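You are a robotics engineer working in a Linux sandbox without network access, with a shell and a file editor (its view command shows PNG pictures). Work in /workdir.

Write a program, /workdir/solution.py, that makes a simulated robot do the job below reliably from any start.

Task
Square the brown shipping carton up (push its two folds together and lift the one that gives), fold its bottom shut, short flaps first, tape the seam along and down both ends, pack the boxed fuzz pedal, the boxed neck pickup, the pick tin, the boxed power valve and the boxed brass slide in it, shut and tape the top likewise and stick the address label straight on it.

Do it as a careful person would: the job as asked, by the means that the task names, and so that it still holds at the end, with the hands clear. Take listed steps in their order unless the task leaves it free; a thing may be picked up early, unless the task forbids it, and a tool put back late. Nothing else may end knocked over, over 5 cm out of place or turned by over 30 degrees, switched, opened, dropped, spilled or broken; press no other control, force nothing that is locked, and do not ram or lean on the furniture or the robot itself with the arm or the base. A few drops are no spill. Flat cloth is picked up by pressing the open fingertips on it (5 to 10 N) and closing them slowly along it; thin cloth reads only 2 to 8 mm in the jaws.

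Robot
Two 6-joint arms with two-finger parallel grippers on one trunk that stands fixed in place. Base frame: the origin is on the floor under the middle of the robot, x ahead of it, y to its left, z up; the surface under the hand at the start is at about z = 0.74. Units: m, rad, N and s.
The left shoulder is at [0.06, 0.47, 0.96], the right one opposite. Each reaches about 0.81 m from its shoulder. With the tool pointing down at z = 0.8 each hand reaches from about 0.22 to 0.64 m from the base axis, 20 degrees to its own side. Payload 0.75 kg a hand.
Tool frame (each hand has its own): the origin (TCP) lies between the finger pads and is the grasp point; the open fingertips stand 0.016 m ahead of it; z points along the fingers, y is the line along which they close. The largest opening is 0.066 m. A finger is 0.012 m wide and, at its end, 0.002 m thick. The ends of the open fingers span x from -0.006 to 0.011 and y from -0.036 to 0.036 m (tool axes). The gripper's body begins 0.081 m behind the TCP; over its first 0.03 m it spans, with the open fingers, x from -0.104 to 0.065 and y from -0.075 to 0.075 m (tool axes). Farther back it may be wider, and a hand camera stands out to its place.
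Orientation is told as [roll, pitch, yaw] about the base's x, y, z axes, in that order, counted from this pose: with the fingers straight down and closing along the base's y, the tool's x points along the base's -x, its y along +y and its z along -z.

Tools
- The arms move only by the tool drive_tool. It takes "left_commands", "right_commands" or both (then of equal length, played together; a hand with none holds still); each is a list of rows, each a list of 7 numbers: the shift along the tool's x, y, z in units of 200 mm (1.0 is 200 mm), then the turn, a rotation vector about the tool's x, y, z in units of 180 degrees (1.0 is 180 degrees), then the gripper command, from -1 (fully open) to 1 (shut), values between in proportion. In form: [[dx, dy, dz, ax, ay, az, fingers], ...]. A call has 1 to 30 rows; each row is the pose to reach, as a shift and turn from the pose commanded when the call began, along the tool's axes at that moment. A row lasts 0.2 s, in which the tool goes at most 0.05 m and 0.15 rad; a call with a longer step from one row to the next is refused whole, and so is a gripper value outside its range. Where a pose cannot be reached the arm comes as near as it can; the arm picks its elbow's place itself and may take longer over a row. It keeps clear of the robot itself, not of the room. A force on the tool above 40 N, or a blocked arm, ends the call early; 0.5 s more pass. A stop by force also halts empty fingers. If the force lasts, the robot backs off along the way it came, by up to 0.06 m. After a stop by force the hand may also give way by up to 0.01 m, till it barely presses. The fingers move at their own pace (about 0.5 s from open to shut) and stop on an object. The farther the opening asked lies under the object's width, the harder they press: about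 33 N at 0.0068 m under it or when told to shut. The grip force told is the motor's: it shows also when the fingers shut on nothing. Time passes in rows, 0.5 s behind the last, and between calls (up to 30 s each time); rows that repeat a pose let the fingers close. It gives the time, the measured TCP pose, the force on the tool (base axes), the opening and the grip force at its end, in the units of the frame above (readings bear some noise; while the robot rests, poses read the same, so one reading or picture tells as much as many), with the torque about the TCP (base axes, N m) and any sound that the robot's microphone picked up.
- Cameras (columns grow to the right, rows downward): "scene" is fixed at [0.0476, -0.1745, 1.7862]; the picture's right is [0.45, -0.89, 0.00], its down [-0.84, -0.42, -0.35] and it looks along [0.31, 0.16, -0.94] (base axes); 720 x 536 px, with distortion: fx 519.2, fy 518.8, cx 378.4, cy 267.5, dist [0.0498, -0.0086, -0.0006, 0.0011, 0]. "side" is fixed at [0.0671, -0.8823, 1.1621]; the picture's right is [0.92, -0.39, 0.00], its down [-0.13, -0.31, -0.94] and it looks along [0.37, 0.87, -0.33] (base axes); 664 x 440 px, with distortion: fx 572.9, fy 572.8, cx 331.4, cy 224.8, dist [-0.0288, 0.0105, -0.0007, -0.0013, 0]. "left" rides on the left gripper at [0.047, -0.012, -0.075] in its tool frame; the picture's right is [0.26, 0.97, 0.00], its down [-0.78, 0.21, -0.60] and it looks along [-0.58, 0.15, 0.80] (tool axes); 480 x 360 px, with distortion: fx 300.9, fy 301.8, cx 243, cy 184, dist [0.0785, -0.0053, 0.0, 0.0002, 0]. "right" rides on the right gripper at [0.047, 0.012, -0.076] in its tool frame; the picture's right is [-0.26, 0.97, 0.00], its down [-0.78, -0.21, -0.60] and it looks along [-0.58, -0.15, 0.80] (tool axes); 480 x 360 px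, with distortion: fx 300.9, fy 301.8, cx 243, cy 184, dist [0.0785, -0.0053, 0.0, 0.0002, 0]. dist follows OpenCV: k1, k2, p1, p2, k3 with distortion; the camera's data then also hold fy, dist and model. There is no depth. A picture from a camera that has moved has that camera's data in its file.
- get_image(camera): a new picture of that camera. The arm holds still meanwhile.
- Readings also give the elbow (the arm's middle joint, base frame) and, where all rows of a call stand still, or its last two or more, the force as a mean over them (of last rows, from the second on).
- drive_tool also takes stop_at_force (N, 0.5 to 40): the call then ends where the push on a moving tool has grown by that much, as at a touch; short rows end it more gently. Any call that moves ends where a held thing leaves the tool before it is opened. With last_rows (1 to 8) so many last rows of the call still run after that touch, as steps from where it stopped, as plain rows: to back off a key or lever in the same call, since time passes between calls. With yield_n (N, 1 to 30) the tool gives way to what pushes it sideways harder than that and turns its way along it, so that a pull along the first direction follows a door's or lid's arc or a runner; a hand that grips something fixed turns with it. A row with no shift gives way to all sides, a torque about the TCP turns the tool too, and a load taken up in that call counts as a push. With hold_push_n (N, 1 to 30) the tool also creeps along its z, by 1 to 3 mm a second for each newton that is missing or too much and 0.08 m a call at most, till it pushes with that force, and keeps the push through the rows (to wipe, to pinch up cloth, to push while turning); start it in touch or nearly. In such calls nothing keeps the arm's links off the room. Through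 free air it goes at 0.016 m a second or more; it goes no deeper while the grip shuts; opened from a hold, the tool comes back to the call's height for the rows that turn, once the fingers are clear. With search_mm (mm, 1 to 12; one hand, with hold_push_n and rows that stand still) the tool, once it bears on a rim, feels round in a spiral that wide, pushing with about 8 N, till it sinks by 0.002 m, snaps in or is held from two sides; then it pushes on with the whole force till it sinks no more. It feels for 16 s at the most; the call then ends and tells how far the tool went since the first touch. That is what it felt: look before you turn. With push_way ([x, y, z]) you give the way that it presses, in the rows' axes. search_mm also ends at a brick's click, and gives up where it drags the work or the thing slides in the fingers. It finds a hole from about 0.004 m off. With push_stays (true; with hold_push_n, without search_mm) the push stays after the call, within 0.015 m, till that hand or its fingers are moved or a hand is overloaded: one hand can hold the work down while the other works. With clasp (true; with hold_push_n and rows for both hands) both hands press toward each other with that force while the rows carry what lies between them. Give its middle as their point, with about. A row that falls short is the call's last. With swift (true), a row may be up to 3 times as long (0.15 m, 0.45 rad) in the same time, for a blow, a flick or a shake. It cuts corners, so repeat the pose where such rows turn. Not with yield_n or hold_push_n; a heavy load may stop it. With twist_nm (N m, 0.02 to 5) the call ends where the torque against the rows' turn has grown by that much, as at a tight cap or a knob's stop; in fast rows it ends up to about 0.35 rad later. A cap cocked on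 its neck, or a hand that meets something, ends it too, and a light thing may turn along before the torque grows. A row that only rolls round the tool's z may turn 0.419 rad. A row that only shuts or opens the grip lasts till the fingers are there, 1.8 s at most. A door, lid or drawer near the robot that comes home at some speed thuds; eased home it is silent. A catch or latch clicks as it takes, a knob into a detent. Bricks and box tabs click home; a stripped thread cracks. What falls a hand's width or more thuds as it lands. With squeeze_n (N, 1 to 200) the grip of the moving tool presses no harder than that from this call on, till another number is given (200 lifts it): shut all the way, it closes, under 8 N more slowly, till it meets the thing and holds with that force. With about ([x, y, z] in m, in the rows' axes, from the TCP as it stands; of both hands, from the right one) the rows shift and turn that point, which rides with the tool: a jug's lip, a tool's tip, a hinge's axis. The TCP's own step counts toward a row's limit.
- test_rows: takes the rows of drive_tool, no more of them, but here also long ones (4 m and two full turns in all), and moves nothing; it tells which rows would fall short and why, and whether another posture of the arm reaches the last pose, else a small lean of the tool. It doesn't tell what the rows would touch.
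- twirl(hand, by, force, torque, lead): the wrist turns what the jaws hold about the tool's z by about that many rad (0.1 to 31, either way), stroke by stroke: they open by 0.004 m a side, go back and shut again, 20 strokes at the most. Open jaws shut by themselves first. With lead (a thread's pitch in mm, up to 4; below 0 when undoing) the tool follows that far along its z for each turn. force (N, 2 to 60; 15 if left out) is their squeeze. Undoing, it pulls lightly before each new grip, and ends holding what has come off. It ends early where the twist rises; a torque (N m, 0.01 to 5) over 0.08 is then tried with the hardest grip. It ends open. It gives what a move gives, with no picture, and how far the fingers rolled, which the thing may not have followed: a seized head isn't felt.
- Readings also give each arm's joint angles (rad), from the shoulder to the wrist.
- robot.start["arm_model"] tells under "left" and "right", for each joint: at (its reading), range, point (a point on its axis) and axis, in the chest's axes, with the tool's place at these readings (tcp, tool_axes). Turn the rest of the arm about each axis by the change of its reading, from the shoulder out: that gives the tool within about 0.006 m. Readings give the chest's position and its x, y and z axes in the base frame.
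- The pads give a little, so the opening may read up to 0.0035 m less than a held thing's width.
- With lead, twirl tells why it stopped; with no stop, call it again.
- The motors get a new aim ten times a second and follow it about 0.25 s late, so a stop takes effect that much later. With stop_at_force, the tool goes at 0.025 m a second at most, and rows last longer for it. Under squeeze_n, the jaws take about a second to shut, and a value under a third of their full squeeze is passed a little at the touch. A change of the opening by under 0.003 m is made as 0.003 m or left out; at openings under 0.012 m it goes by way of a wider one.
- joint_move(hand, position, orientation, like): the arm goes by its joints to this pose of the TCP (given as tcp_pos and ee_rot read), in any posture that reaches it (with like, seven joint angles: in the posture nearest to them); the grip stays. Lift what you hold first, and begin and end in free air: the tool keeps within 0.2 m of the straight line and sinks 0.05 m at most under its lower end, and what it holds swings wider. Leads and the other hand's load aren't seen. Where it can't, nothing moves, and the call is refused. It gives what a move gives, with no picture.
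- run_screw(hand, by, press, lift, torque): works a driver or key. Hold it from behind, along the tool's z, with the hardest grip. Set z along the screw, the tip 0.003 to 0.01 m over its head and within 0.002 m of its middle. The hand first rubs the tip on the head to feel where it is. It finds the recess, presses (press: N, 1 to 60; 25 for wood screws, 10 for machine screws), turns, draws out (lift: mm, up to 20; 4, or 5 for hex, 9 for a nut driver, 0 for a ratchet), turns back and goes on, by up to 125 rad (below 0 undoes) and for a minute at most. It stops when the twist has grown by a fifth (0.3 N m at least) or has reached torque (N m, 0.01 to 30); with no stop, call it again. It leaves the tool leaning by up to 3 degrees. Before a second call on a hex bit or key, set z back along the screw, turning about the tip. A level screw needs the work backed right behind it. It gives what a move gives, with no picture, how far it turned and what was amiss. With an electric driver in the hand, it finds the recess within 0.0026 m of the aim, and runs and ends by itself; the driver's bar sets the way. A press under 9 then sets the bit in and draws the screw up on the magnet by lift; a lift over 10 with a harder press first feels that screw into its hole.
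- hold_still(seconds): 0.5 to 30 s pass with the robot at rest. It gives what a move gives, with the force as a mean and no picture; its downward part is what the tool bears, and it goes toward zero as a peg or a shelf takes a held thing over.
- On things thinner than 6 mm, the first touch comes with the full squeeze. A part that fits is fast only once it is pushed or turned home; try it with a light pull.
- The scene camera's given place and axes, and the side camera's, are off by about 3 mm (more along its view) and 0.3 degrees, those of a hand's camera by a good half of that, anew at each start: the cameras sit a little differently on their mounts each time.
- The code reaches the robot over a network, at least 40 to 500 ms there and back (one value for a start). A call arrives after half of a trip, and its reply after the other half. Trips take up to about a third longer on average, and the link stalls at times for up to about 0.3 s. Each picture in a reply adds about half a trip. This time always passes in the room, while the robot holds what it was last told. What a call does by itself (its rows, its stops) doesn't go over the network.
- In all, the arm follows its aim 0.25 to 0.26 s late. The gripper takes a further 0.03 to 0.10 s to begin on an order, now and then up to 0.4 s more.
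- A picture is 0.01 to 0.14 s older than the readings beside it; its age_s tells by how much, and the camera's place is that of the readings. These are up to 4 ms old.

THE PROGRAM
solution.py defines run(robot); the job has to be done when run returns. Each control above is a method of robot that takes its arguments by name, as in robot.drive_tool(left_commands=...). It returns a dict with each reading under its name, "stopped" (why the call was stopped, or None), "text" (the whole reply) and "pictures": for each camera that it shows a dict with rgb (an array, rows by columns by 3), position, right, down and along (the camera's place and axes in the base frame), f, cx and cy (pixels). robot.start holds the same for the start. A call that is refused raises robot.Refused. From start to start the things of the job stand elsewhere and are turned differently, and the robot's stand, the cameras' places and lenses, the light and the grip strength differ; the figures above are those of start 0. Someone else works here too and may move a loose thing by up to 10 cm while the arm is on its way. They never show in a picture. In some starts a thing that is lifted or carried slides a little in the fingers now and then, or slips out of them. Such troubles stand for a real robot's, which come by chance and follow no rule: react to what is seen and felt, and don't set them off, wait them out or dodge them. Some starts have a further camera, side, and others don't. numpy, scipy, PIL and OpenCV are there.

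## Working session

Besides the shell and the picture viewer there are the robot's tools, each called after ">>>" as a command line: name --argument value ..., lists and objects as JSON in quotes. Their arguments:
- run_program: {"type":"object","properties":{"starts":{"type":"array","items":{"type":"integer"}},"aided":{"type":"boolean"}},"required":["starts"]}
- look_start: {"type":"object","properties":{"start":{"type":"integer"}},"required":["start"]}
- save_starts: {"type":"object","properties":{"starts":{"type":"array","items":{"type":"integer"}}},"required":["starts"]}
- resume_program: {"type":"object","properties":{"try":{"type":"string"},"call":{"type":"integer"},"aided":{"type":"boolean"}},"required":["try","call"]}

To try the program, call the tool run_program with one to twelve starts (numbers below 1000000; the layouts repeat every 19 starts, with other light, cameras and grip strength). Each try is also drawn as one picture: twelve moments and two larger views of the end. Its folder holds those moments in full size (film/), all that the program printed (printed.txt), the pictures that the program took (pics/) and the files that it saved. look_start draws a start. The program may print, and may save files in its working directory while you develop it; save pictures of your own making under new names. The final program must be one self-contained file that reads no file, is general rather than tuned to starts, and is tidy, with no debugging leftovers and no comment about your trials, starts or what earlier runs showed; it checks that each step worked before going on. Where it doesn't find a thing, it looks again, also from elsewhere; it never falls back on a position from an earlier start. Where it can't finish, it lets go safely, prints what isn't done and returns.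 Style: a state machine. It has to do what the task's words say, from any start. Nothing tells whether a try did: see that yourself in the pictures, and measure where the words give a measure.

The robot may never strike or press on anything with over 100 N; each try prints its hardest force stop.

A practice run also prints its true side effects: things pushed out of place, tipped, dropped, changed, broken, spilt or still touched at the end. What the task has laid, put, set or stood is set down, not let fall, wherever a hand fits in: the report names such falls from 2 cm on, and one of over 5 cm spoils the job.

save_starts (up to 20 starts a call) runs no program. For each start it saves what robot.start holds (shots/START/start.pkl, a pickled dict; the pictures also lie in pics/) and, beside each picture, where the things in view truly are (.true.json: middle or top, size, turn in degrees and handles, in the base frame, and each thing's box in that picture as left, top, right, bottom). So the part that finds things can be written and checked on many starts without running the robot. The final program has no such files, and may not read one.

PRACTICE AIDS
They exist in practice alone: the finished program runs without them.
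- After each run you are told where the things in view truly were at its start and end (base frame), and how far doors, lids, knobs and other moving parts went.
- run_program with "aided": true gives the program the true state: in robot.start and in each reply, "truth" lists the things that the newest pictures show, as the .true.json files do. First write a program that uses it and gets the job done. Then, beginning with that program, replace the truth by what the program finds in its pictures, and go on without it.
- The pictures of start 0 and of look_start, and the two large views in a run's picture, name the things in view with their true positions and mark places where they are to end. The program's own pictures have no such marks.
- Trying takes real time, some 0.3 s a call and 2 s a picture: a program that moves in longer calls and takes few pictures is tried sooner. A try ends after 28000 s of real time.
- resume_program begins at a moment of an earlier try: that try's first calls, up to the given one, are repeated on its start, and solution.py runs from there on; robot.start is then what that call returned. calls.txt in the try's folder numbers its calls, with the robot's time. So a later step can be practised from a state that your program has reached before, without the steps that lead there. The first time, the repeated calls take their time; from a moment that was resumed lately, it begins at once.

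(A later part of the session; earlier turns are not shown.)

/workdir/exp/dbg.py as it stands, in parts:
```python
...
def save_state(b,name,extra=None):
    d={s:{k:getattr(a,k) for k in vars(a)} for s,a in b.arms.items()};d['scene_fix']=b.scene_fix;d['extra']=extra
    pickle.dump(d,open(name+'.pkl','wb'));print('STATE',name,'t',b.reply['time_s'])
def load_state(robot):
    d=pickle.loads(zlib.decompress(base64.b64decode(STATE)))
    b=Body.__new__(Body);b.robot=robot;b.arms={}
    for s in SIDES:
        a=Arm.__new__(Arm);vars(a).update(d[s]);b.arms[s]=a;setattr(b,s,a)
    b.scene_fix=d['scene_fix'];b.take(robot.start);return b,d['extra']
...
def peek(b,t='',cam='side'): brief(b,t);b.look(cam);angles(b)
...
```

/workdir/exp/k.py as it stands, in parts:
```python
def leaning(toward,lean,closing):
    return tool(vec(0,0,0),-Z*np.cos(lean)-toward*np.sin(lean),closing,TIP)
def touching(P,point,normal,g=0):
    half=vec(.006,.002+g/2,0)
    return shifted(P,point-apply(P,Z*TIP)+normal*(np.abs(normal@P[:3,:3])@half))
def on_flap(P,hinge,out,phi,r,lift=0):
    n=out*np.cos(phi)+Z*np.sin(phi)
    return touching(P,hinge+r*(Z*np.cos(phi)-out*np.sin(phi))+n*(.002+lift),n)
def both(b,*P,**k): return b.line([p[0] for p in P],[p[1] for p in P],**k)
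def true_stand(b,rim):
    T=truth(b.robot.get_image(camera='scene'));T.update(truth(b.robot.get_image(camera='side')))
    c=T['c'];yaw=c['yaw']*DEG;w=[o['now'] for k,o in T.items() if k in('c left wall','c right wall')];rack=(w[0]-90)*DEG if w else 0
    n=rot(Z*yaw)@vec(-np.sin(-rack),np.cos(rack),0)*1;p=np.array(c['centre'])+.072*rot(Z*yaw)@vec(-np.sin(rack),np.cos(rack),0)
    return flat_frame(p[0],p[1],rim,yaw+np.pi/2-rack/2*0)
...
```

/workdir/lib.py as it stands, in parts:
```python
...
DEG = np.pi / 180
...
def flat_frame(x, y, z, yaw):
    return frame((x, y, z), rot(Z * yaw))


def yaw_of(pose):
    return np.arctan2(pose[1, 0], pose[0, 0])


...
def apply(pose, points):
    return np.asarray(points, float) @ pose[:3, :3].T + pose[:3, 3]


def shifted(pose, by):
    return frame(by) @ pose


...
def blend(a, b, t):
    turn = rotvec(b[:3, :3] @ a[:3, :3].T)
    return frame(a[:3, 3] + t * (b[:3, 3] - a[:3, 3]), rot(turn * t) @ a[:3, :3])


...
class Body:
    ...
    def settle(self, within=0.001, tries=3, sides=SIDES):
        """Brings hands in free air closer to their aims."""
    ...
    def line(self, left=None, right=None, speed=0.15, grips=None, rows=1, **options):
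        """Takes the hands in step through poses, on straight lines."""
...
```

```bash
cd /workdir && cat src/c_view.py src/d_calib.py exp/dbg.py
```

```text
# ---------------------------------------------------------------- cameras

class View:
    """A picture with its camera's calibrated pose."""

    def __init__(self, picture, camera, body):
        self.camera = camera
        self.rgb = np.ascontiguousarray(picture["rgb"])
        self.focal = vec(picture["f"], picture.get("fy", picture["f"]))
        self.centre = vec(picture["cx"], picture["cy"])
        self.dist = np.array(picture.get("dist", np.zeros(5)), float)
        self.given = camera_pose(picture)
        if camera in SIDES:
            arm = body.arms[camera]
            self.on_tool, self.opening = arm.camera, arm.opening
            self.q = arm.solve(self.given @ inv(arm.camera), arm.q)[0]
        self.place(body)

    def place(self, body):
        if self.camera in SIDES:
            arm = body.arms[self.camera]
            self.pose = arm.forward(self.q + arm.offset) @ self.on_tool @ arm.mount
        else:
            self.pose = self.given @ body.scene_fix if self.camera == "scene" else self.given

    def project(self, points):
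        local = apply(inv(self.pose), points)
        depth = np.maximum(local[..., 2], 1e-3)
        x, y = np.clip(local[..., 0] / depth, -2, 2), np.clip(local[..., 1] / depth, -2, 2)
        k1, k2, p1, p2, _ = self.dist
        r = x * x + y * y
        scale = 1 + k1 * r + k2 * r * r
        bent = np.stack([x * scale + 2 * p1 * x * y + p2 * (r + 2 * x * x),
                         y * scale + p1 * (r + 2 * y * y) + 2 * p2 * x * y], -1)
        return bent * self.focal + self.centre

    def local_rays(self, pixels):
        plain = ((np.asarray(pixels, float) - self.centre) / self.focal).reshape(-1, 1, 2)
        plain = cv2.undistortPoints(plain, np.eye(3), self.dist).reshape(-1, 2)
        return unit(np.c_[plain, np.ones(len(plain))])

    def on_level(self, pixels, height):
        rays = self.local_rays(pixels) @ self.pose[:3, :3].T
        return self.pose[:3, 3] + rays * (height - self.pose[2, 3]) / rays[:, 2:]

    def inside(self, pixels, margin=2):
        size = np.array(self.rgb.shape[1::-1])
        return ((pixels >= margin) & (pixels <= size - 1 - margin)).all(-1)

    def free(self):
        """Mask of the pixels that the hand's own fingers leave free."""
        mask = np.full(self.rgb.shape[:2], 255, np.uint8)
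        if self.camera in SIDES:
            to_base = self.pose @ inv(self.on_tool)
            for sign in (1, -1):
                outline = [(x, sign * (self.opening / 2 + y), z)
                           for z, xs, ys in ((0.017, (-0.005, 0.01), (-0.001, 0.004)),
                                             (-0.01, (-0.013, 0.018), (0, 0.012)),
                                             (-0.05, (-0.026, 0.03), (0.002, 0.025)))
                           for x in xs for y in ys]
                hull = cv2.convexHull(self.project(apply(to_base, outline)).astype(np.int32))
                cv2.fillConvexPoly(mask, hull, 0)
            mask = cv2.erode(mask, np.ones((11, 11), np.uint8))
        return mask

    def sample(self, points, image=None):
        """The picture's values at a grid of points."""
        pixels = self.project(points).astype(np.float32)
        return cv2.remap(self.rgb if image is None else image, pixels[..., 0], pixels[..., 1], cv2.INTER_LINEAR)


def level_grid(xs, ys, height):
    x, y = np.meshgrid(xs, ys, indexing="ij")
    return np.stack([x, y, np.full_like(x, height)], -1)


# ---------------------------------------------------------------- calibration

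def features(view):
    """SIFT rays and descriptors, of the picture itself and of its view from straight above."""
    grey = cv2.createCLAHE(2.0, (4, 4)).apply(cv2.cvtColor(view.rgb, cv2.COLOR_RGB2GRAY))
    sift = cv2.SIFT_create(700, contrastThreshold=0.025, enable_precise_upscale=True)
    grid = level_grid(np.arange(0.15, 0.85, 0.0012), np.arange(-0.65, 0.7, 0.0012), TABLE + 0.03)
    mask = cv2.erode(view.sample(grid, view.free()), np.ones((5, 5), np.uint8))
    found = []
    for image, free, rectified in ((grey, view.free(), False), (view.sample(grid, grey), mask, True)):
        keys, descriptors = sift.detectAndCompute(image, free)
        if len(keys) < 2:
            found.append((np.zeros((0, 3)), np.zeros((0, 128), np.float32)))
            continue
        pixels = np.array([key.pt for key in keys])
        if rectified:
            pixels = view.project(grid[0, 0] + 0.0012 * np.c_[pixels[:, ::-1], np.zeros(len(keys))])
        found.append((view.local_rays(pixels), np.sqrt(descriptors / descriptors.sum(1, keepdims=True))))
    return found


def crossing(origin_a, ray_a, origin_b, ray_b):
    """Where two rays pass each other, how far they miss, and their lengths up to there."""
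    normal, base = np.cross(ray_a, ray_b), origin_b - origin_a
    square = np.maximum((normal ** 2).sum(-1), 1e-6)
    far_a = (np.cross(base, ray_b) * normal).sum(-1) / square
    far_b = (np.cross(base, ray_a) * normal).sum(-1) / square
    point = (origin_a + ray_a * far_a[:, None] + origin_b + ray_b * far_b[:, None]) / 2
    return point, (base * normal).sum(-1) / np.sqrt(square), far_a, far_b


def match_views(views):
    """Pairs of rays from two views that show the same spot of the bench."""
    found = [features(view) for view in views]
    pairs = []
    for (i, a), (j, b) in itertools.combinations(enumerate(views), 2):
        for (rays_a, desc_a), (rays_b, desc_b) in zip(found[i], found[j]):
            if min(len(rays_a), len(rays_b)) < 2:
                continue
            distance = np.sqrt(np.maximum(2 - 2 * desc_a @ desc_b.T, 0))
            two = np.partition(distance, 1, axis=1)[:, :2]
            best = distance.argmin(1)
            keep = (two[:, 0] < 0.82 * two[:, 1]) & (distance.argmin(0)[best] == np.arange(len(best)))
            ra, rb = rays_a[keep], rays_b[best[keep]]
            wa, wb = ra @ a.pose[:3, :3].T, rb @ b.pose[:3, :3].T
            point, miss, far_a, far_b = crossing(a.pose[:3, 3], wa, b.pose[:3, 3], wb)
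            good = ((np.abs(miss) < 0.06) & (np.minimum(far_a, far_b) > 0.1) & ((wa * wb).sum(1) < 0.99)
                    & (np.abs(point - (0.5, 0, 0.85)) < (0.4, 0.8, 0.22)).all(1))
            pairs += [(i, j, *u, *v) for u, v in zip(ra[good][:40], rb[good][:40])]
    return np.array(pairs).reshape(-1, 8)


def nudge(values):
    return frame(values[:3], rot(values[3:]))


def calibrate(body, views):
    """Finds the joints' zero errors and the cameras' mounting errors from overlapping pictures."""
    pairs = match_views(views)
    first, second = pairs[:, 0].astype(int), pairs[:, 1].astype(int)
    per_arm = [1.8 * DEG] * 6 + [0.0012] * 3 + [0.2 * DEG] * 3
    spread = np.array(per_arm * 2 + [0.0025, 0.0025, 0.004] + [0.3 * DEG] * 3)

    def misses(scaled):
        values = scaled * spread
        for arm, own in zip(body.arms.values(), (values[:12], values[12:24])):
            arm.offset, arm.mount = own[:6], nudge(own[6:])
        body.scene_fix = nudge(values[24:])
        for view in views:
            view.place(body)
        poses = np.array([view.pose for view in views])
        a, b = poses[first], poses[second]
        _, miss, far_a, far_b = crossing(a[:, :3, 3], np.einsum("nij,nj->ni", a[:, :3, :3], pairs[:, 2:5]),
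                                         b[:, :3, 3], np.einsum("nij,nj->ni", b[:, :3, :3], pairs[:, 5:]))
        return miss / np.hypot(np.clip(far_a, 0.2, 0.6), np.clip(far_b, 0.2, 0.6))

    before = {side: arm.offset.copy() for side, arm in body.arms.items()}
    scaled = np.zeros(len(spread))
    for scale in (0.03, 0.015, 0.008, 0.004, 0.003, 0.003):
        weight = 0.35 / scale / np.sqrt(1 + (misses(scaled) / scale) ** 4)
        scaled = least_squares(lambda s: np.r_[weight * misses(s), s], scaled, max_nfev=3, diff_step=1e-4).x
    agreed = np.abs(misses(scaled)) < 0.006
    for side, arm in body.arms.items():
        arm.aim_q = arm.aim_q + arm.offset - before[side]
    cameras = np.array([view.camera for view in views])
    return {name: int((agreed & ((cameras[first] == name) | (cameras[second] == name))).sum())
            for name in (*SIDES, "scene")}

import pickle,base64,zlib
STATE=None
np.set_printoptions(precision=3,suppress=True,linewidth=200)
def truth(r):
    t=r.get('truth',[]); t=t['things'] if isinstance(t,dict) else t
    return {o['name'].replace('brown shipping carton','c'):o for o in t}
def show(b,tag=''):
    print(tag,'t',b.reply['time_s'],b.reply['stopped'] or '',[k for k in b.reply if 'reach' in k or 'sound' in k or 'short' in k] or '',b.reply.get('sound',''))
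    for a in b.arms.values(): print('    ',a.side,'tip',apply(a.pose,(0,0,TIP)),'lag',((a.aim[:3,3]-a.pose[:3,3])*1e3).round(1),'F',a.force,'gap',a.opening,'q',a.q.round(2))
def angles(b,tag=''):
    T=truth(b.reply);T.update(truth(getattr(b,"seen",{})))
    print('   ',tag,' '.join('%s=%.0f'%(k[2:].replace(' flap','').replace(' bottom','B').replace(' top','T').replace(' wall','W'),o['now']) for k,o in sorted(T.items()) if 'now' in o and abs(o['now'])>.6), '|',*[(T[k].get('centre'),T[k].get('yaw'),T[k].get('tilt')) for k in('c',) if k in T])
def save_state(b,name,extra=None):
    d={s:{k:getattr(a,k) for k in vars(a)} for s,a in b.arms.items()};d['scene_fix']=b.scene_fix;d['extra']=extra
    pickle.dump(d,open(name+'.pkl','wb'));print('STATE',name,'t',b.reply['time_s'])
def load_state(robot):
    d=pickle.loads(zlib.decompress(base64.b64decode(STATE)))
    b=Body.__new__(Body);b.robot=robot;b.arms={}
    for s in SIDES:
        a=Arm.__new__(Arm);vars(a).update(d[s]);b.arms[s]=a;setattr(b,s,a)
    b.scene_fix=d['scene_fix'];b.take(robot.start);return b,d['extra']
_look=Body.look
def _l(self,camera):
    r=self.robot.get_image(camera=camera); self.seen=r
    return View(r['pictures'][camera],camera,self)
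Body.look=_l

def cal11(b):
    for a,o in zip(b.arms.values(),([-0.01683, 0.00358, -0.00159, 0.05259, -0.00779, 0.0649],[-0.00156, 0.00447, -0.00142, -0.00363, 0.00589, -0.00877])):
        a.offset=np.array(o);a.resync()
def wrows(a,shifts,g=1):
    R=a.pose[:3,:3]
    return [[*map(float,R.T@np.array(s,float)/.2),0,0,0,g] for s in shifts]
def brief(b,tag=''):
    print(tag,'t',b.reply['time_s'],(b.reply['stopped'] or '')[:70],b.reply.get('sound',''),*['| %s tip %s F %s'%(a.side[0],apply(a.pose,(0,0,TIP)),a.force) for a in b.arms.values()])

def settle(b,n=3,tol=.0008,axes=(1,1,1),**goals):
    for k in range(n):
        errs={s:(g[:3,3]-b.arms[s].pose[:3,3])*axes for s,g in goals.items()}
        if max(norm(e) for e in errs.values())<tol: break
        b.line(**{s:shifted(b.arms[s].aim,e*(norm(e)>=tol)) for s,e in errs.items()})
def tip(a): return apply(a.pose,Z*TIP)
def peek(b,t='',cam='side'): brief(b,t);b.look(cam);angles(b)
_take=Body.take
def _t(self,reply):
    _take(self,reply)
    for k,v in reply.items():
        if not k.startswith(('left_','right_','chest','time_s','text','truth','pictures','stops so far','arm_model','left joints','right joints')) and k!='stopped' and v: print('  !',reply.get('time_s'),k,':',str(v)[:260])
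    return reply
Body.take=_t
def probe(b,side,pose,via=()):
    a=b.arms[side];rows=[]
    for P in (*via,pose):
        q=a.posture(P)
        if q is None: return 'no ik'
        s=inv(a.command)@a.forward(q-a.offset);rows.append([*map(float,s[:3,3]/.2),*map(float,rotvec(s[:3,:3])/np.pi),a.grip])
    return b.robot.test_rows(**{side+'_commands':rows})['text']
```

```bash
cd /workdir; cp runs/051_start11/t10*.pkl . ; tail -22 runs/051_start11/calls.txt | cut -c1-120; tail -n +27 exp/g2.py | head -40; echo ------; tail -n +20 exp/g4.py; cat dry.py build.py
```

```text
80 86.3 s drive_tool
81 86.4 s get_image
82 88.2 s drive_tool
83 88.3 s get_image
84 89.9 s drive_tool
85 90.0 s get_image
86 91.9 s drive_tool
87 92.0 s get_image
88 96.0 s drive_tool
89 96.8 s drive_tool
90 98.2 s drive_tool
91 98.2 s get_image
92 99.6 s drive_tool
93 99.7 s get_image
94 101.1 s drive_tool
95 101.2 s get_image
96 103.4 s drive_tool
97 103.5 s get_image
98 104.9 s drive_tool
99 105.0 s get_image
100 106.8 s drive_tool
101 106.9 s get_image
def run(robot):
    b=Body(robot);cal11(b)
    G=flat_frame(.457,-.294,.769,3*DEG);P=G@HOLD
    Lp=touching(leaning(Y,30*DEG,Y),vec(.39,.09,.75),Z)
    b.swing(shifted(Lp,Z*.08),shifted(P,Z*.08),grips=dict(left=1,right=grip_for(.04)));b.settle()
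    b.line(shifted(Lp,Z*.01),P,speed=.08,free=True);b.settle();brief(b,'at');gun(b,('side','right'))
    b.line(left=Lp,speed=.04,pushes=dict(left=-Z*8))
    b.fingers(right=0,rows=5);brief(b,'gripped');gun(b)
    W=Z*4.2
    b.line(right=shifted(P,Z*.26),speed=.12,holding=True,pushes=dict(right=W));brief(b,'lifted');gun(b,('side','right'))
    h=65*DEG;R0=vec(.46,-.11,.751+.012);D=rot(Z*h)@Y
    T=lambda r,th:gun_pose(r,h,th*DEG)@HOLD
    b.swing(right=b.right.posture(T(R0+Z*.12,70),-1));brief(b,'swung');gun(b)
    b.line(right=T(R0+Z*.03,70),holding=True,pushes=dict(right=W));brief(b,'turned');gun(b,('side','right'))
    save_state(b,'g2')
    b.line(right=T(R0,70),speed=.05,holding=True,pushes=dict(right=W));brief(b,'touch');gun(b)
    b.line(right=T(R0-Z*.003,70),rows=3,pushes=dict(right=-Z*2),holding=True);brief(b,'press');gun(b)
    for d in(.03,.06,.1):
        b.line(right=T(R0+D*d-Z*.003,70),speed=.05,pushes=dict(right=-Z*2),holding=True);brief(b,'pulled');gun(b)
    b.line(right=T(R0+D*.1+Z*.03,70),speed=.05,holding=True,pushes=dict(right=W));brief(b,'up');gun(b,('side','right','scene'))
------
def gun(b,cams=('side',)):
    for c in cams:
        b.look(c);g=truth(b.seen).get('red tape gun')
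        if g and c==cams[0]:
            E=b.right.pose@inv(HOLD);print('    gun',g['centre'],g['yaw'],g['tilt'],g['foot_top_z'],g['handles'][0],'| hand',E[:3,3],round(np.arccos(E[2,2])/DEG),apply(E,(-.093,-.0175,0)),'tq',b.reply['right_ft_torque'],b.right.opening)
        for k,o in truth(b.seen).items():
            if 'tape' in k and k!='red tape gun': print('    ',o)
def gaze(target,along,dist,up=Z):
    al=unit(along);arm_cam=np.array(CAM)
    r=unit(np.cross(al,up));C=frame(target-al*dist,np.column_stack([r,np.cross(al,r),al]));return C@inv(arm_cam)
def run(robot):
    global CAM
    b,e=load_state(robot);CAM=b.left.camera
    W=Z*4.2;h=65*DEG;D=rot(Z*h)@Y;H=rot(Z*h)@X
    T=lambda r,th:gun_pose(r,h,th*DEG)@HOLD
    for k,(th,F) in enumerate(((45,8),(25,8),(60,15))):
        R0=vec(.48,-.03-.055*k,.751+.012)
        b.line(right=T(R0+Z*.03,th),holding=True,pushes=dict(right=W))
        b.line(right=T(R0,th),speed=.05,holding=True,pushes=dict(right=W))
        def press(p,d,**k):
            P=T(p,th);arm=T(p,th)[:3,3]-p
            P=turned(P,np.cross(-arm,-Z*F)/14,P[:3,3])
            b.line(right=P,pushes=dict(right=W-Z*F),holding=True,**k)
        press(R0,0,rows=5);brief(b,'press');gun(b)
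        press(R0+D*.08,0,speed=.04);brief(b,'pulled');gun(b)
        b.line(right=T(R0+D*.08+Z*.04,th),speed=.05,holding=True,pushes=dict(right=W));brief(b,'up');gun(b,('side','scene'))
    R=vec(.40,-.05,.9)
    b.line(shifted(b.left.aim,Z*.15+Y*.1),T(R,45),holding=True,pushes=dict(right=W));b.look('scene')
    for al in(vec(.1,-1,-.9),vec(.6,-1,-.5)):
        b.swing(left=gaze(R,al,.17),grips=dict(left=-1));b.look('left')
# dry.py [start] : run solution.py against an ideal kinematic robot (no contacts)
import pickle,sys,io,contextlib,traceback,os
import numpy as np
from scipy.spatial.transform import Rotation
ns={};exec(compile(open('solution.py').read(),'solution.py','exec'),ns)
st=pickle.load(open('shots/%s/start.pkl'%(sys.argv[1] if len(sys.argv)>1 else 11),'rb'))
class Fake:
    Refused=Exception
    def __init__(s):
        s.arms={k:ns['Arm'](st,k) for k in ns['SIDES']};s.t=0;s.g={k:.066 for k in s.arms};s.minq4=9;s.calls=0
        if ns.get('STATE'):
            import zlib,base64;d=pickle.loads(zlib.decompress(base64.b64decode(ns['STATE'])))
            for k,a in s.arms.items(): a.q=d[k]['q'];s.g[k]=d[k]['opening']
        s.start={**st,**s.reply()}
    def reply(s):
        r={'stopped':None,'time_s':round(s.t,1),'text':''}
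        for k,a in s.arms.items():
            P=a.forward(a.q);r[k+'_tcp_pos']=P[:3,3];r[k+'_ee_rot']=Rotation.from_matrix(P[:3,:3]@np.diag([-1.,1,-1])).as_euler('xyz')
            r[k+'_joint angles']=np.insert(a.q,2,0);r[k+'_ft_force']=np.zeros(3);r[k+'_finger_gap']=s.g[k];r[k+'_grasp_force']=0;r[k+'_ft_torque']=np.zeros(3)
        return r
    def drive_tool(s,left_commands=None,right_commands=None,**o):
        s.calls+=1
        for k,rows in(('left',left_commands),('right',right_commands)):
            if not rows: continue
            a=s.arms[k];P=a.forward(a.q);m=9;j=0
            for r in rows:
                q,e=a.solve(P@ns['frame'](np.array(r[:3])*.2,ns['rot'](np.array(r[3:6])*np.pi)),a.q);j=max(j,abs(q-a.q).max());a.q=q;s.g[k]=(1-r[6])*.033;m=min(m,abs(q[4]))
            if m<.25 or j>.5: print('call',s.calls,k,'near singular: q4 %.0f jump %.0f'%(m*57.3,j*57.3),(a.q*57.3).round(),file=sys.stderr)
            n=len(rows)
        s.t+=n*.2+.7;return s.reply()
    def get_image(s,camera): return {'pictures':{camera:st['pictures'].get(camera,st['pictures']['scene'])},'truth':[dict(name='brown shipping carton',**eval(os.environ.get("C","dict(centre=[.312,-.07,.861],yaw=-86)"),{"calls":s.calls}))]}
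    def test_rows(s,**k): return {'text':''}
    def hold_still(s,seconds): return s.reply()
f=Fake();os.chdir('v')
try:
    with contextlib.redirect_stdout(io.StringIO()): ns['run'](f)
    print('dry ok: %.0f s, %d calls'%(f.t,f.calls))
except Exception:
    print(''.join(traceback.format_exc().splitlines(True)[-9:]));print({k:(a.q*57.3).round() for k,a in f.arms.items()})
import sys,glob,base64,zlib
# usage: build.py [exp.py [state.pkl]]
s=''.join(open(f).read() for f in sorted(glob.glob('src/*.py')))
open('lib.py','w').write(s)
if len(sys.argv)>1:
    s+='\n'+open('exp/dbg.py').read()
    if len(sys.argv)>2: s+='\nSTATE=%r\n'%base64.b64encode(zlib.compress(open(sys.argv[2],'rb').read()))
    s+='\n'+open(sys.argv[1]).read()
open('solution.py','w').write(s)
```

View /workdir/runs/051_start11/film.png

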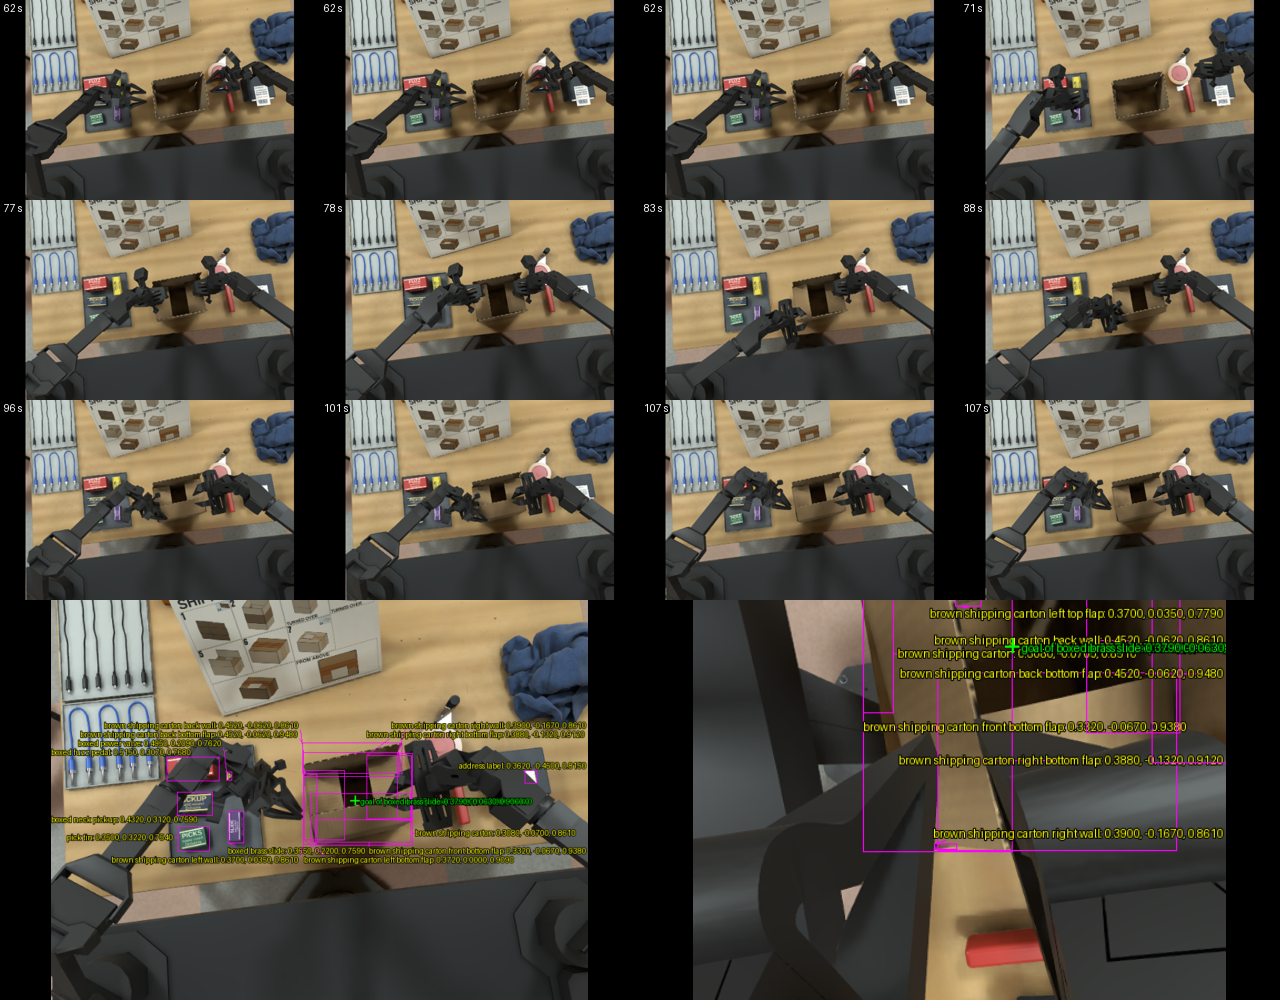

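```bash
cd /workdir && cat exp/k.py - > exp/t11.py <<'EOF'
def run(robot):
    b,S=load_state(robot);g=grip_for
    S=true_stand(b,.912);f,a=S[:3,0],S[:3,1]
    def P(S,s,z,x=-.03,y=.07): return touching(leaning(s*Y,20*DEG,Y),apply(S,(x,s*y,z)),Z)
    b.line(left=[shifted(b.left.aim,Z*.04),P(S,1,.04)],grips=dict(left=1),free=True);b.settle(sides=['left'])
    b.line(left=P(S,1,0),speed=.06,pushes=dict(left=-Z*5));peek(b,'Lon')
    b.line(right=[shifted(b.right.aim,Z*.04),P(S,-1,.03)],grips=dict(right=[g(.014),1]),free=True);b.settle(sides=['right'])
    b.line(right=P(S,-1,0),speed=.06,pushes=dict(right=-Z*5));peek(b,'Ron')
    G=flat_frame(.39,0,.912,65*DEG)
    for ts in((.125,.25,.375,.5),(.625,.75,.875,1)):
        both(b,*[[P(blend(S,G,t),s,0) for s in(1,-1)] for t in ts],speed=.08);peek(b,'yaw')
    S=true_stand(b,.912);f,a=S[:3,0],S[:3,1];print(S[:3,3],yaw_of(S)/DEG)
    def H(z): return touching(leaning(-f,22*DEG,f),apply(S,(-.02,0,z)),Z)
    b.line(right=[shifted(b.right.aim,Z*.02),H(.02)],free=True);b.settle(sides=['right'])
    b.line(right=H(0),speed=.06,pushes=dict(right=-Z*10));peek(b,'brace');save_state(b,'t11a',S)
    def F(phi,lift=0,r=.055): return on_flap(leaning(f,30*DEG,f),apply(S,(.072,0,0)),f,phi*DEG,r,lift)
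    b.line(left=[shifted(b.left.aim,Z*.11),shifted(F(0,.03),Z*.06),F(0,.02)],free=True);b.settle(sides=['left'])
    b.line(left=[F(p,0,.055-.01*p/90) for p in(0,15,30,45)],speed=.06);peek(b,'B45')
    b.line(left=[F(p,0,.055-.01*p/90) for p in(60,75,90)],speed=.06,pushes=dict(left=-Z*7));peek(b,'B90');save_state(b,'t11b',S)
    b.line([F(60,.003),shifted(F(30,.01),Z*.03)],[shifted(H(.03),-f*.02),shifted(H(.08),-f*.08)],speed=.08,free=True);peek(b,'off');save_state(b,'t11c',S)
EOF
python3 build.py exp/t11.py t10b.pkl && C="dict(centre=[.308,-.07,.861],yaw=-85) if calls<9 else dict(centre=[.36,-.065,.861],yaw=-25)" python3 dry.py
```

```text
dry ok: 36 s, 24 calls
```

>>> resume_program --try "051_start11" --call 99 --aided true

```text
start 11: the program crashed; ended at 128 s after 24 calls; force stops 0; side effects: mo carton front bottom is still touched; picture: runs/052_start11/film.png
truly, at the start (base frame, m): brown shipping carton middle [0.384, 0.023, 0.742], turned -85.0 degrees; boxed fuzz pedal middle [0.515, 0.307, 0.768], turned -88.0 degrees; brown shipping carton inside top [0.339, 0.019, 0.813], turned -85.0 degrees; boxed neck pickup middle [0.432, 0.312, 0.759], turned -93.0 degrees; pick tin middle [0.35, 0.322, 0.754], turned -85.0 degrees; boxed power valve middle [0.495, 0.209, 0.762], turned 1.0 degrees; boxed brass slide middle [0.365, 0.22, 0.759], turned -4.0 degrees; address label middle [0.362, -0.45, 0.815], turned -90.0 degrees; brown shipping carton back bottom flap middle [0.309, -0.124, 0.751], turned to 0.0 degrees (shut 90.0, open 0.0); order tray middle [0.43, 0.272, 0.746], turned -90.0 degrees; brown shipping carton right bottom flap middle [0.316, -0.153, 0.744], turned to -0.0 degrees (shut 90.0, open 0.0); brown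 shipping carton front bottom flap middle [0.298, 0.016, 0.742], turned to 0.0 degrees (shut 90.0, open 0.0); brown shipping carton back wall middle [0.395, -0.117, 0.751], turned to 178.0 degrees (shut 90.0, open 0.0); brown shipping carton left bottom flap middle [0.299, 0.046, 0.748], turned to 0.0 degrees (shut 90.0, open 0.0); brown shipping carton left wall middle [0.381, 0.053, 0.748], turned to 2.0 degrees (shut 90.0, open 0.0); brown shipping carton left top flap middle [0.463, 0.06, 0.748], turned to 0.0 degrees (shut 90.0, open 0.0)
truly, at the end (base frame, m): brown shipping carton middle [0.353, 0.007, 0.861], turned -58.0 degrees; boxed fuzz pedal middle [0.515, 0.307, 0.768], turned -88.0 degrees; brown shipping carton inside top [0.414, 0.044, 0.906], turned -58.0 degrees; boxed neck pickup middle [0.432, 0.312, 0.759], turned -93.0 degrees; pick tin middle [0.35, 0.322, 0.754], turned -85.0 degrees; boxed power valve middle [0.495, 0.209, 0.762], turned 1.0 degrees; boxed brass slide middle [0.365, 0.22, 0.759], turned -4.0 degrees; address label middle [0.362, -0.45, 0.815], turned -90.0 degrees; brown shipping carton front bottom flap middle [0.384, 0.025, 0.912], turned to 90.1 degrees (shut 90.0, open 0.0); brown shipping carton right bottom flap middle [0.452, -0.014, 0.908], turned to 89.7 degrees (shut 90.0, open 0.0); brown shipping carton right wall middle [0.47, -0.045, 0.861], turned to 87.2 degrees (shut 90.0, open 0.0); brown shipping carton left bottom flap middle [0.38, 0.097, 0.908], turned to 89.7 degrees (shut 90.0, open 0.0); brown shipping carton back bottom flap middle [0.48, 0.077, 0.948], turned to -1.4 degrees (shut 90.0, open 0.0); brown shipping carton back wall middle [0.479, 0.077, 0.861], turned to 92.8 degrees (shut 90.0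, open 0.0); brown shipping carton left wall middle [0.363, 0.128, 0.861], turned to 87.2 degrees (shut 90.0, open 0.0); brown shipping carton front top flap middle [0.356, 0.008, 0.775], turned to 4.4 degrees (shut 90.0, open 0.0)
truly, parts that move: brown shipping carton back bottom flap turns from 90 (shut) to 0 (open) degrees: 0 at the start, -1.5 to 0 on the way, -1.4 at the end; brown shipping carton right bottom flap turns from 90 (shut) to 0 (open) degrees: -0 at the start, -0 to 115.3 on the way, 89.7 at the end; brown shipping carton front bottom flap turns from 90 (shut) to 0 (open) degrees: 0 at the start, -1.4 to 90.3 on the way, 90.1 at the end; brown shipping carton back wall turns from 90 (shut) to 0 (open) degrees: 178 at the start, 92.5 to 178 on the way, 92.8 at the end; brown shipping carton left bottom flap turns from 90 (shut) to 0 (open) degrees: 0 at the start, 0 to 112.3 on the way, 89.7 at the end; brown shipping carton left wall turns from 90 (shut) to 0 (open) degrees: 2 at the start, 2 to 87.5 on the way, 87.2 at the end; brown shipping carton left top flap turns from 90 (shut) to 0 (open) degrees: 0 at the start, 0 to 0 on the way, 0 at the end; brown shipping carton right wall turns from 90 (shut) to 0 (open) degrees: 86.8 at the start, 86.8 to 87.5 on the way, 87.2 at the end
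Lon t 113.1   | l tip [0.344 0.001 0.911] F [-0.3  0.3 12.1] | r tip [ 0.377 -0.119  0.913] F [-0.1  0.4 10.6]
     backB=-1 backW=93 frontB=90 leftB=90 leftW=87 rightB=90 rightW=87 | ([0.309, -0.07, 0.861], -85.0, 90)
Ron t 118.6   | l tip [0.345 0.    0.911] F [0.9 0.6 8.6] | r tip [ 0.356 -0.141  0.912] F [ 0.7 -3.2 12.7]
     backB=-1 backW=93 frontB=90 leftB=90 leftW=87 rightB=90 rightW=87 | ([0.31, -0.071, 0.861], -85.0, 90)
yaw t 120.1   | l tip [0.324 0.008 0.913] F [ 4.6 -5.2  1. ] | r tip [ 0.4   -0.108  0.915] F [-5.1 -4.8  2.5]
     backB=-1 backW=93 frontB=87 leftB=90 leftW=87 rightB=89 rightW=87 | ([0.331, -0.061, 0.861], -64.0, 90)
yaw t 121.8   | l tip [0.314 0.004 0.912] F [-2.5  5.7 -0.8] | r tip [ 0.443 -0.058  0.915] F [-5.7 -5.5  2.9]
     backB=-1 backW=93 frontB=87 leftB=90 leftW=87 rightB=89 rightW=87 | ([0.368, -0.022, 0.861], -56.0, 90)
[0.43  0.015 0.912] 33.99999999999999
  ! 128.0 right hand out of reach, approached as far as the arm can : row 2 (row 2: the arm would meet the other arm; short by 0.01 m and 0.017 rad)
brace t 128.0   | l tip [0.313 0.004 0.91 ] F [-3.   5.6 -1.2] | r tip [0.414 0.003 0.912] F [-0.2 -4.8  9.8]
     backB=-1 backW=93 frontB=90 frontT=4 leftB=90 leftW=87 rightB=90 rightW=87 | ([0.353, 0.007, 0.861], -58.0, 90)
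STATE t11a t 128.0
Traceback (most recent call last):
  File "solution.py", line 616, in run
    b.line(left=[shifted(b.left.aim,Z*.11),shifted(F(0,.03),Z*.06),F(0,.02)],free=True);b.settle(sides=['left'])
    ~~~~~~^^^^^^^^^^^^^^^^^^^^^^^^^^^^^^^^^^^^^^^^^^^^^^^^^^^^^^^^^^^^^^^^^^^^^^^^^^^^^
  File "solution.py", line 315, in line
    raise Trouble(f"the {side} hand cannot reach along its way")
<run_path>.Trouble: the left hand cannot reach along its way
```

```bash
cd /workdir && sed -i "s/for t in ts\],speed=.08)/for t in ts],speed=.08,pushes=dict(left=-Z*5,right=-Z*5))/" exp/t11.py && python3 build.py exp/t11.py t10b.pkl && C="dict(centre=[.308,-.07,.861],yaw=-85) if calls<9 else dict(centre=[.36,-.065,.861],yaw=-25)" python3 dry.py
```

```text
dry ok: 36 s, 24 calls
```

>>> resume_program --try "051_start11" --call 99 --aided true

```text
start 11: the program crashed; ended at 127 s after 24 calls; force stops 0; side effects: mo carton front bottom is still touched; picture: runs/053_start11/film.png
truly, at the start (base frame, m): brown shipping carton middle [0.384, 0.023, 0.742], turned -85.0 degrees; boxed fuzz pedal middle [0.515, 0.307, 0.768], turned -88.0 degrees; brown shipping carton inside top [0.339, 0.019, 0.813], turned -85.0 degrees; boxed neck pickup middle [0.432, 0.312, 0.759], turned -93.0 degrees; pick tin middle [0.35, 0.322, 0.754], turned -85.0 degrees; boxed power valve middle [0.495, 0.209, 0.762], turned 1.0 degrees; boxed brass slide middle [0.365, 0.22, 0.759], turned -4.0 degrees; address label middle [0.362, -0.45, 0.815], turned -90.0 degrees; brown shipping carton back bottom flap middle [0.309, -0.124, 0.751], turned to 0.0 degrees (shut 90.0, open 0.0); order tray middle [0.43, 0.272, 0.746], turned -90.0 degrees; brown shipping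 carton right bottom flap middle [0.316, -0.153, 0.744], turned to -0.0 degrees (shut 90.0, open 0.0); brown shipping carton front bottom flap middle [0.298, 0.016, 0.742], turned to 0.0 degrees (shut 90.0, open 0.0); brown shipping carton back wall middle [0.395, -0.117, 0.751], turned to 178.0 degrees (shut 90.0, open 0.0); brown shipping carton left bottom flap middle [0.299, 0.046, 0.748], turned to 0.0 degrees (shut 90.0, open 0.0); brown shipping carton left wall middle [0.381, 0.053, 0.748], turned to 2.0 degrees (shut 90.0, open 0.0); brown shipping carton left top flap middle [0.463, 0.06, 0.748], turned to 0.0 degrees (shut 90.0, open 0.0)
truly, at the end (base frame, m): brown shipping carton middle [0.344, -0.055, 0.861], turned -41.0 degrees; boxed fuzz pedal middle [0.515, 0.307, 0.768], turned -88.0 degrees; brown shipping carton inside top [0.391, -0.001, 0.906], turned -41.0 degrees; boxed neck pickup middle [0.432, 0.312, 0.759], turned -93.0 degrees; pick tin middle [0.35, 0.322, 0.754], turned -85.0 degrees; boxed power valve middle [0.495, 0.209, 0.762], turned 1.0 degrees; boxed brass slide middle [0.365, 0.22, 0.759], turned -4.0 degrees; address label middle [0.362, -0.45, 0.815], turned -90.0 degrees; brown shipping carton front bottom flap middle [0.367, -0.028, 0.912], turned to 90.0 degrees (shut 90.0, open 0.0); brown shipping carton left bottom flap middle [0.342, 0.039, 0.909], turned to 89.7 degrees (shut 90.0, open 0.0); brown shipping carton right bottom flap middle [0.444, -0.045, 0.909], turned to 89.7 degrees (shut 90.0, open 0.0); brown shipping carton back bottom flap middle [0.443, 0.049, 0.949], turned to -1.4 degrees (shut 90.0, open 0.0); brown shipping carton left wall middle [0.317, 0.064, 0.862], turned to 87.2 degrees (shut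 90.0, open 0.0); brown shipping carton back wall middle [0.443, 0.049, 0.863], turned to 92.8 degrees (shut 90.0, open 0.0); brown shipping carton right wall middle [0.47, -0.07, 0.862], turned to 87.2 degrees (shut 90.0, open 0.0); brown shipping carton left top flap middle [0.318, 0.065, 0.779], turned to 0.0 degrees (shut 90.0, open 0.0)
truly, parts that move: brown shipping carton back bottom flap turns from 90 (shut) to 0 (open) degrees: 0 at the start, -1.4 to 0 on the way, -1.4 at the end; brown shipping carton right bottom flap turns from 90 (shut) to 0 (open) degrees: -0 at the start, -0 to 90 on the way, 89.7 at the end; brown shipping carton front bottom flap turns from 90 (shut) to 0 (open) degrees: 0 at the start, 0 to 90.3 on the way, 90 at the end; brown shipping carton back wall turns from 90 (shut) to 0 (open) degrees: 178 at the start, 92.7 to 178 on the way, 92.8 at the end; brown shipping carton left bottom flap turns from 90 (shut) to 0 (open) degrees: 0 at the start, 0 to 90 on the way, 89.7 at the end; brown shipping carton left wall turns from 90 (shut) to 0 (open) degrees: 2 at the start, 2 to 87.3 on the way, 87.2 at the end; brown shipping carton left top flap turns from 90 (shut) to 0 (open) degrees: 0 at the start, 0 to 0 on the way, 0 at the end; brown shipping carton right wall turns from 90 (shut) to 0 (open) degrees: 87.2 at the start, 87.2 to 87.3 on the way, 87.2 at the end
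Lon t 113.1   | l tip [0.343 0.001 0.911] F [-0.4  0.8 12.2] | r tip [ 0.377 -0.119  0.913] F [ 0.1  0.4 10.5]
     backB=-1 backW=93 frontB=90 leftB=90 leftW=87 rightB=90 rightW=87 | ([0.309, -0.07, 0.861], -85.0, 90)
Ron t 120.1   | l tip [ 0.345 -0.     0.911] F [0.6 0.6 8.2] | r tip [ 0.356 -0.141  0.912] F [-1.3 -3.3 11.6]
     backB=-1 backW=93 frontB=90 leftB=90 leftW=87 rightB=90 rightW=87 | ([0.31, -0.071, 0.861], -85.0, 90)
yaw t 121.6   | l tip [0.333 0.014 0.912] F [ 7.2 -2.8  4.1] | r tip [ 0.398 -0.11   0.912] F [-7.  -7.4  8.7]
     backB=-1 backW=93 frontB=90 leftB=90 leftW=87 rightB=90 rightW=87 | ([0.33, -0.058, 0.861], -65.0, 90)
yaw t 123.3   | l tip [0.327 0.011 0.912] F [0.8 7.4 7.7] | r tip [ 0.441 -0.062  0.912] F [-7.8 -9.2  9.5]
     backB=-1 backW=93 frontB=90 leftB=90 leftW=87 rightB=90 rightW=87 | ([0.356, -0.045, 0.861], -41.0, 90)
[0.406 0.007 0.912] 49.00000000000001
  ! 126.4 right hand out of reach, approached as far as the arm can : row 1 (row 1: the arm would meet the other arm; short by 0.003 m and 0.0 rad)
  ! 127.4 right hand out of reach, approached as far as the arm can : row 2 (row 2: the arm would meet the other arm; short by 0.008 m and 0.017 rad)
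brace t 127.4   | l tip [0.313 0.001 0.912] F [-0.8  5.1  5.6] | r tip [ 0.395 -0.013  0.913] F [ 4.2 -3.6  5.4]
     backB=-1 backW=93 frontB=90 leftB=90 leftW=87 rightB=90 rightW=87 | ([0.344, -0.055, 0.861], -41.0, 89)
STATE t11a t 127.4
Traceback (most recent call last):
  File "solution.py", line 616, in run
    b.line(left=[shifted(b.left.aim,Z*.11),shifted(F(0,.03),Z*.06),F(0,.02)],free=True);b.settle(sides=['left'])
    ~~~~~~^^^^^^^^^^^^^^^^^^^^^^^^^^^^^^^^^^^^^^^^^^^^^^^^^^^^^^^^^^^^^^^^^^^^^^^^^^^^^
  File "solution.py", line 315, in line
    raise Trouble(f"the {side} hand cannot reach along its way")
<run_path>.Trouble: the left hand cannot reach along its way
```

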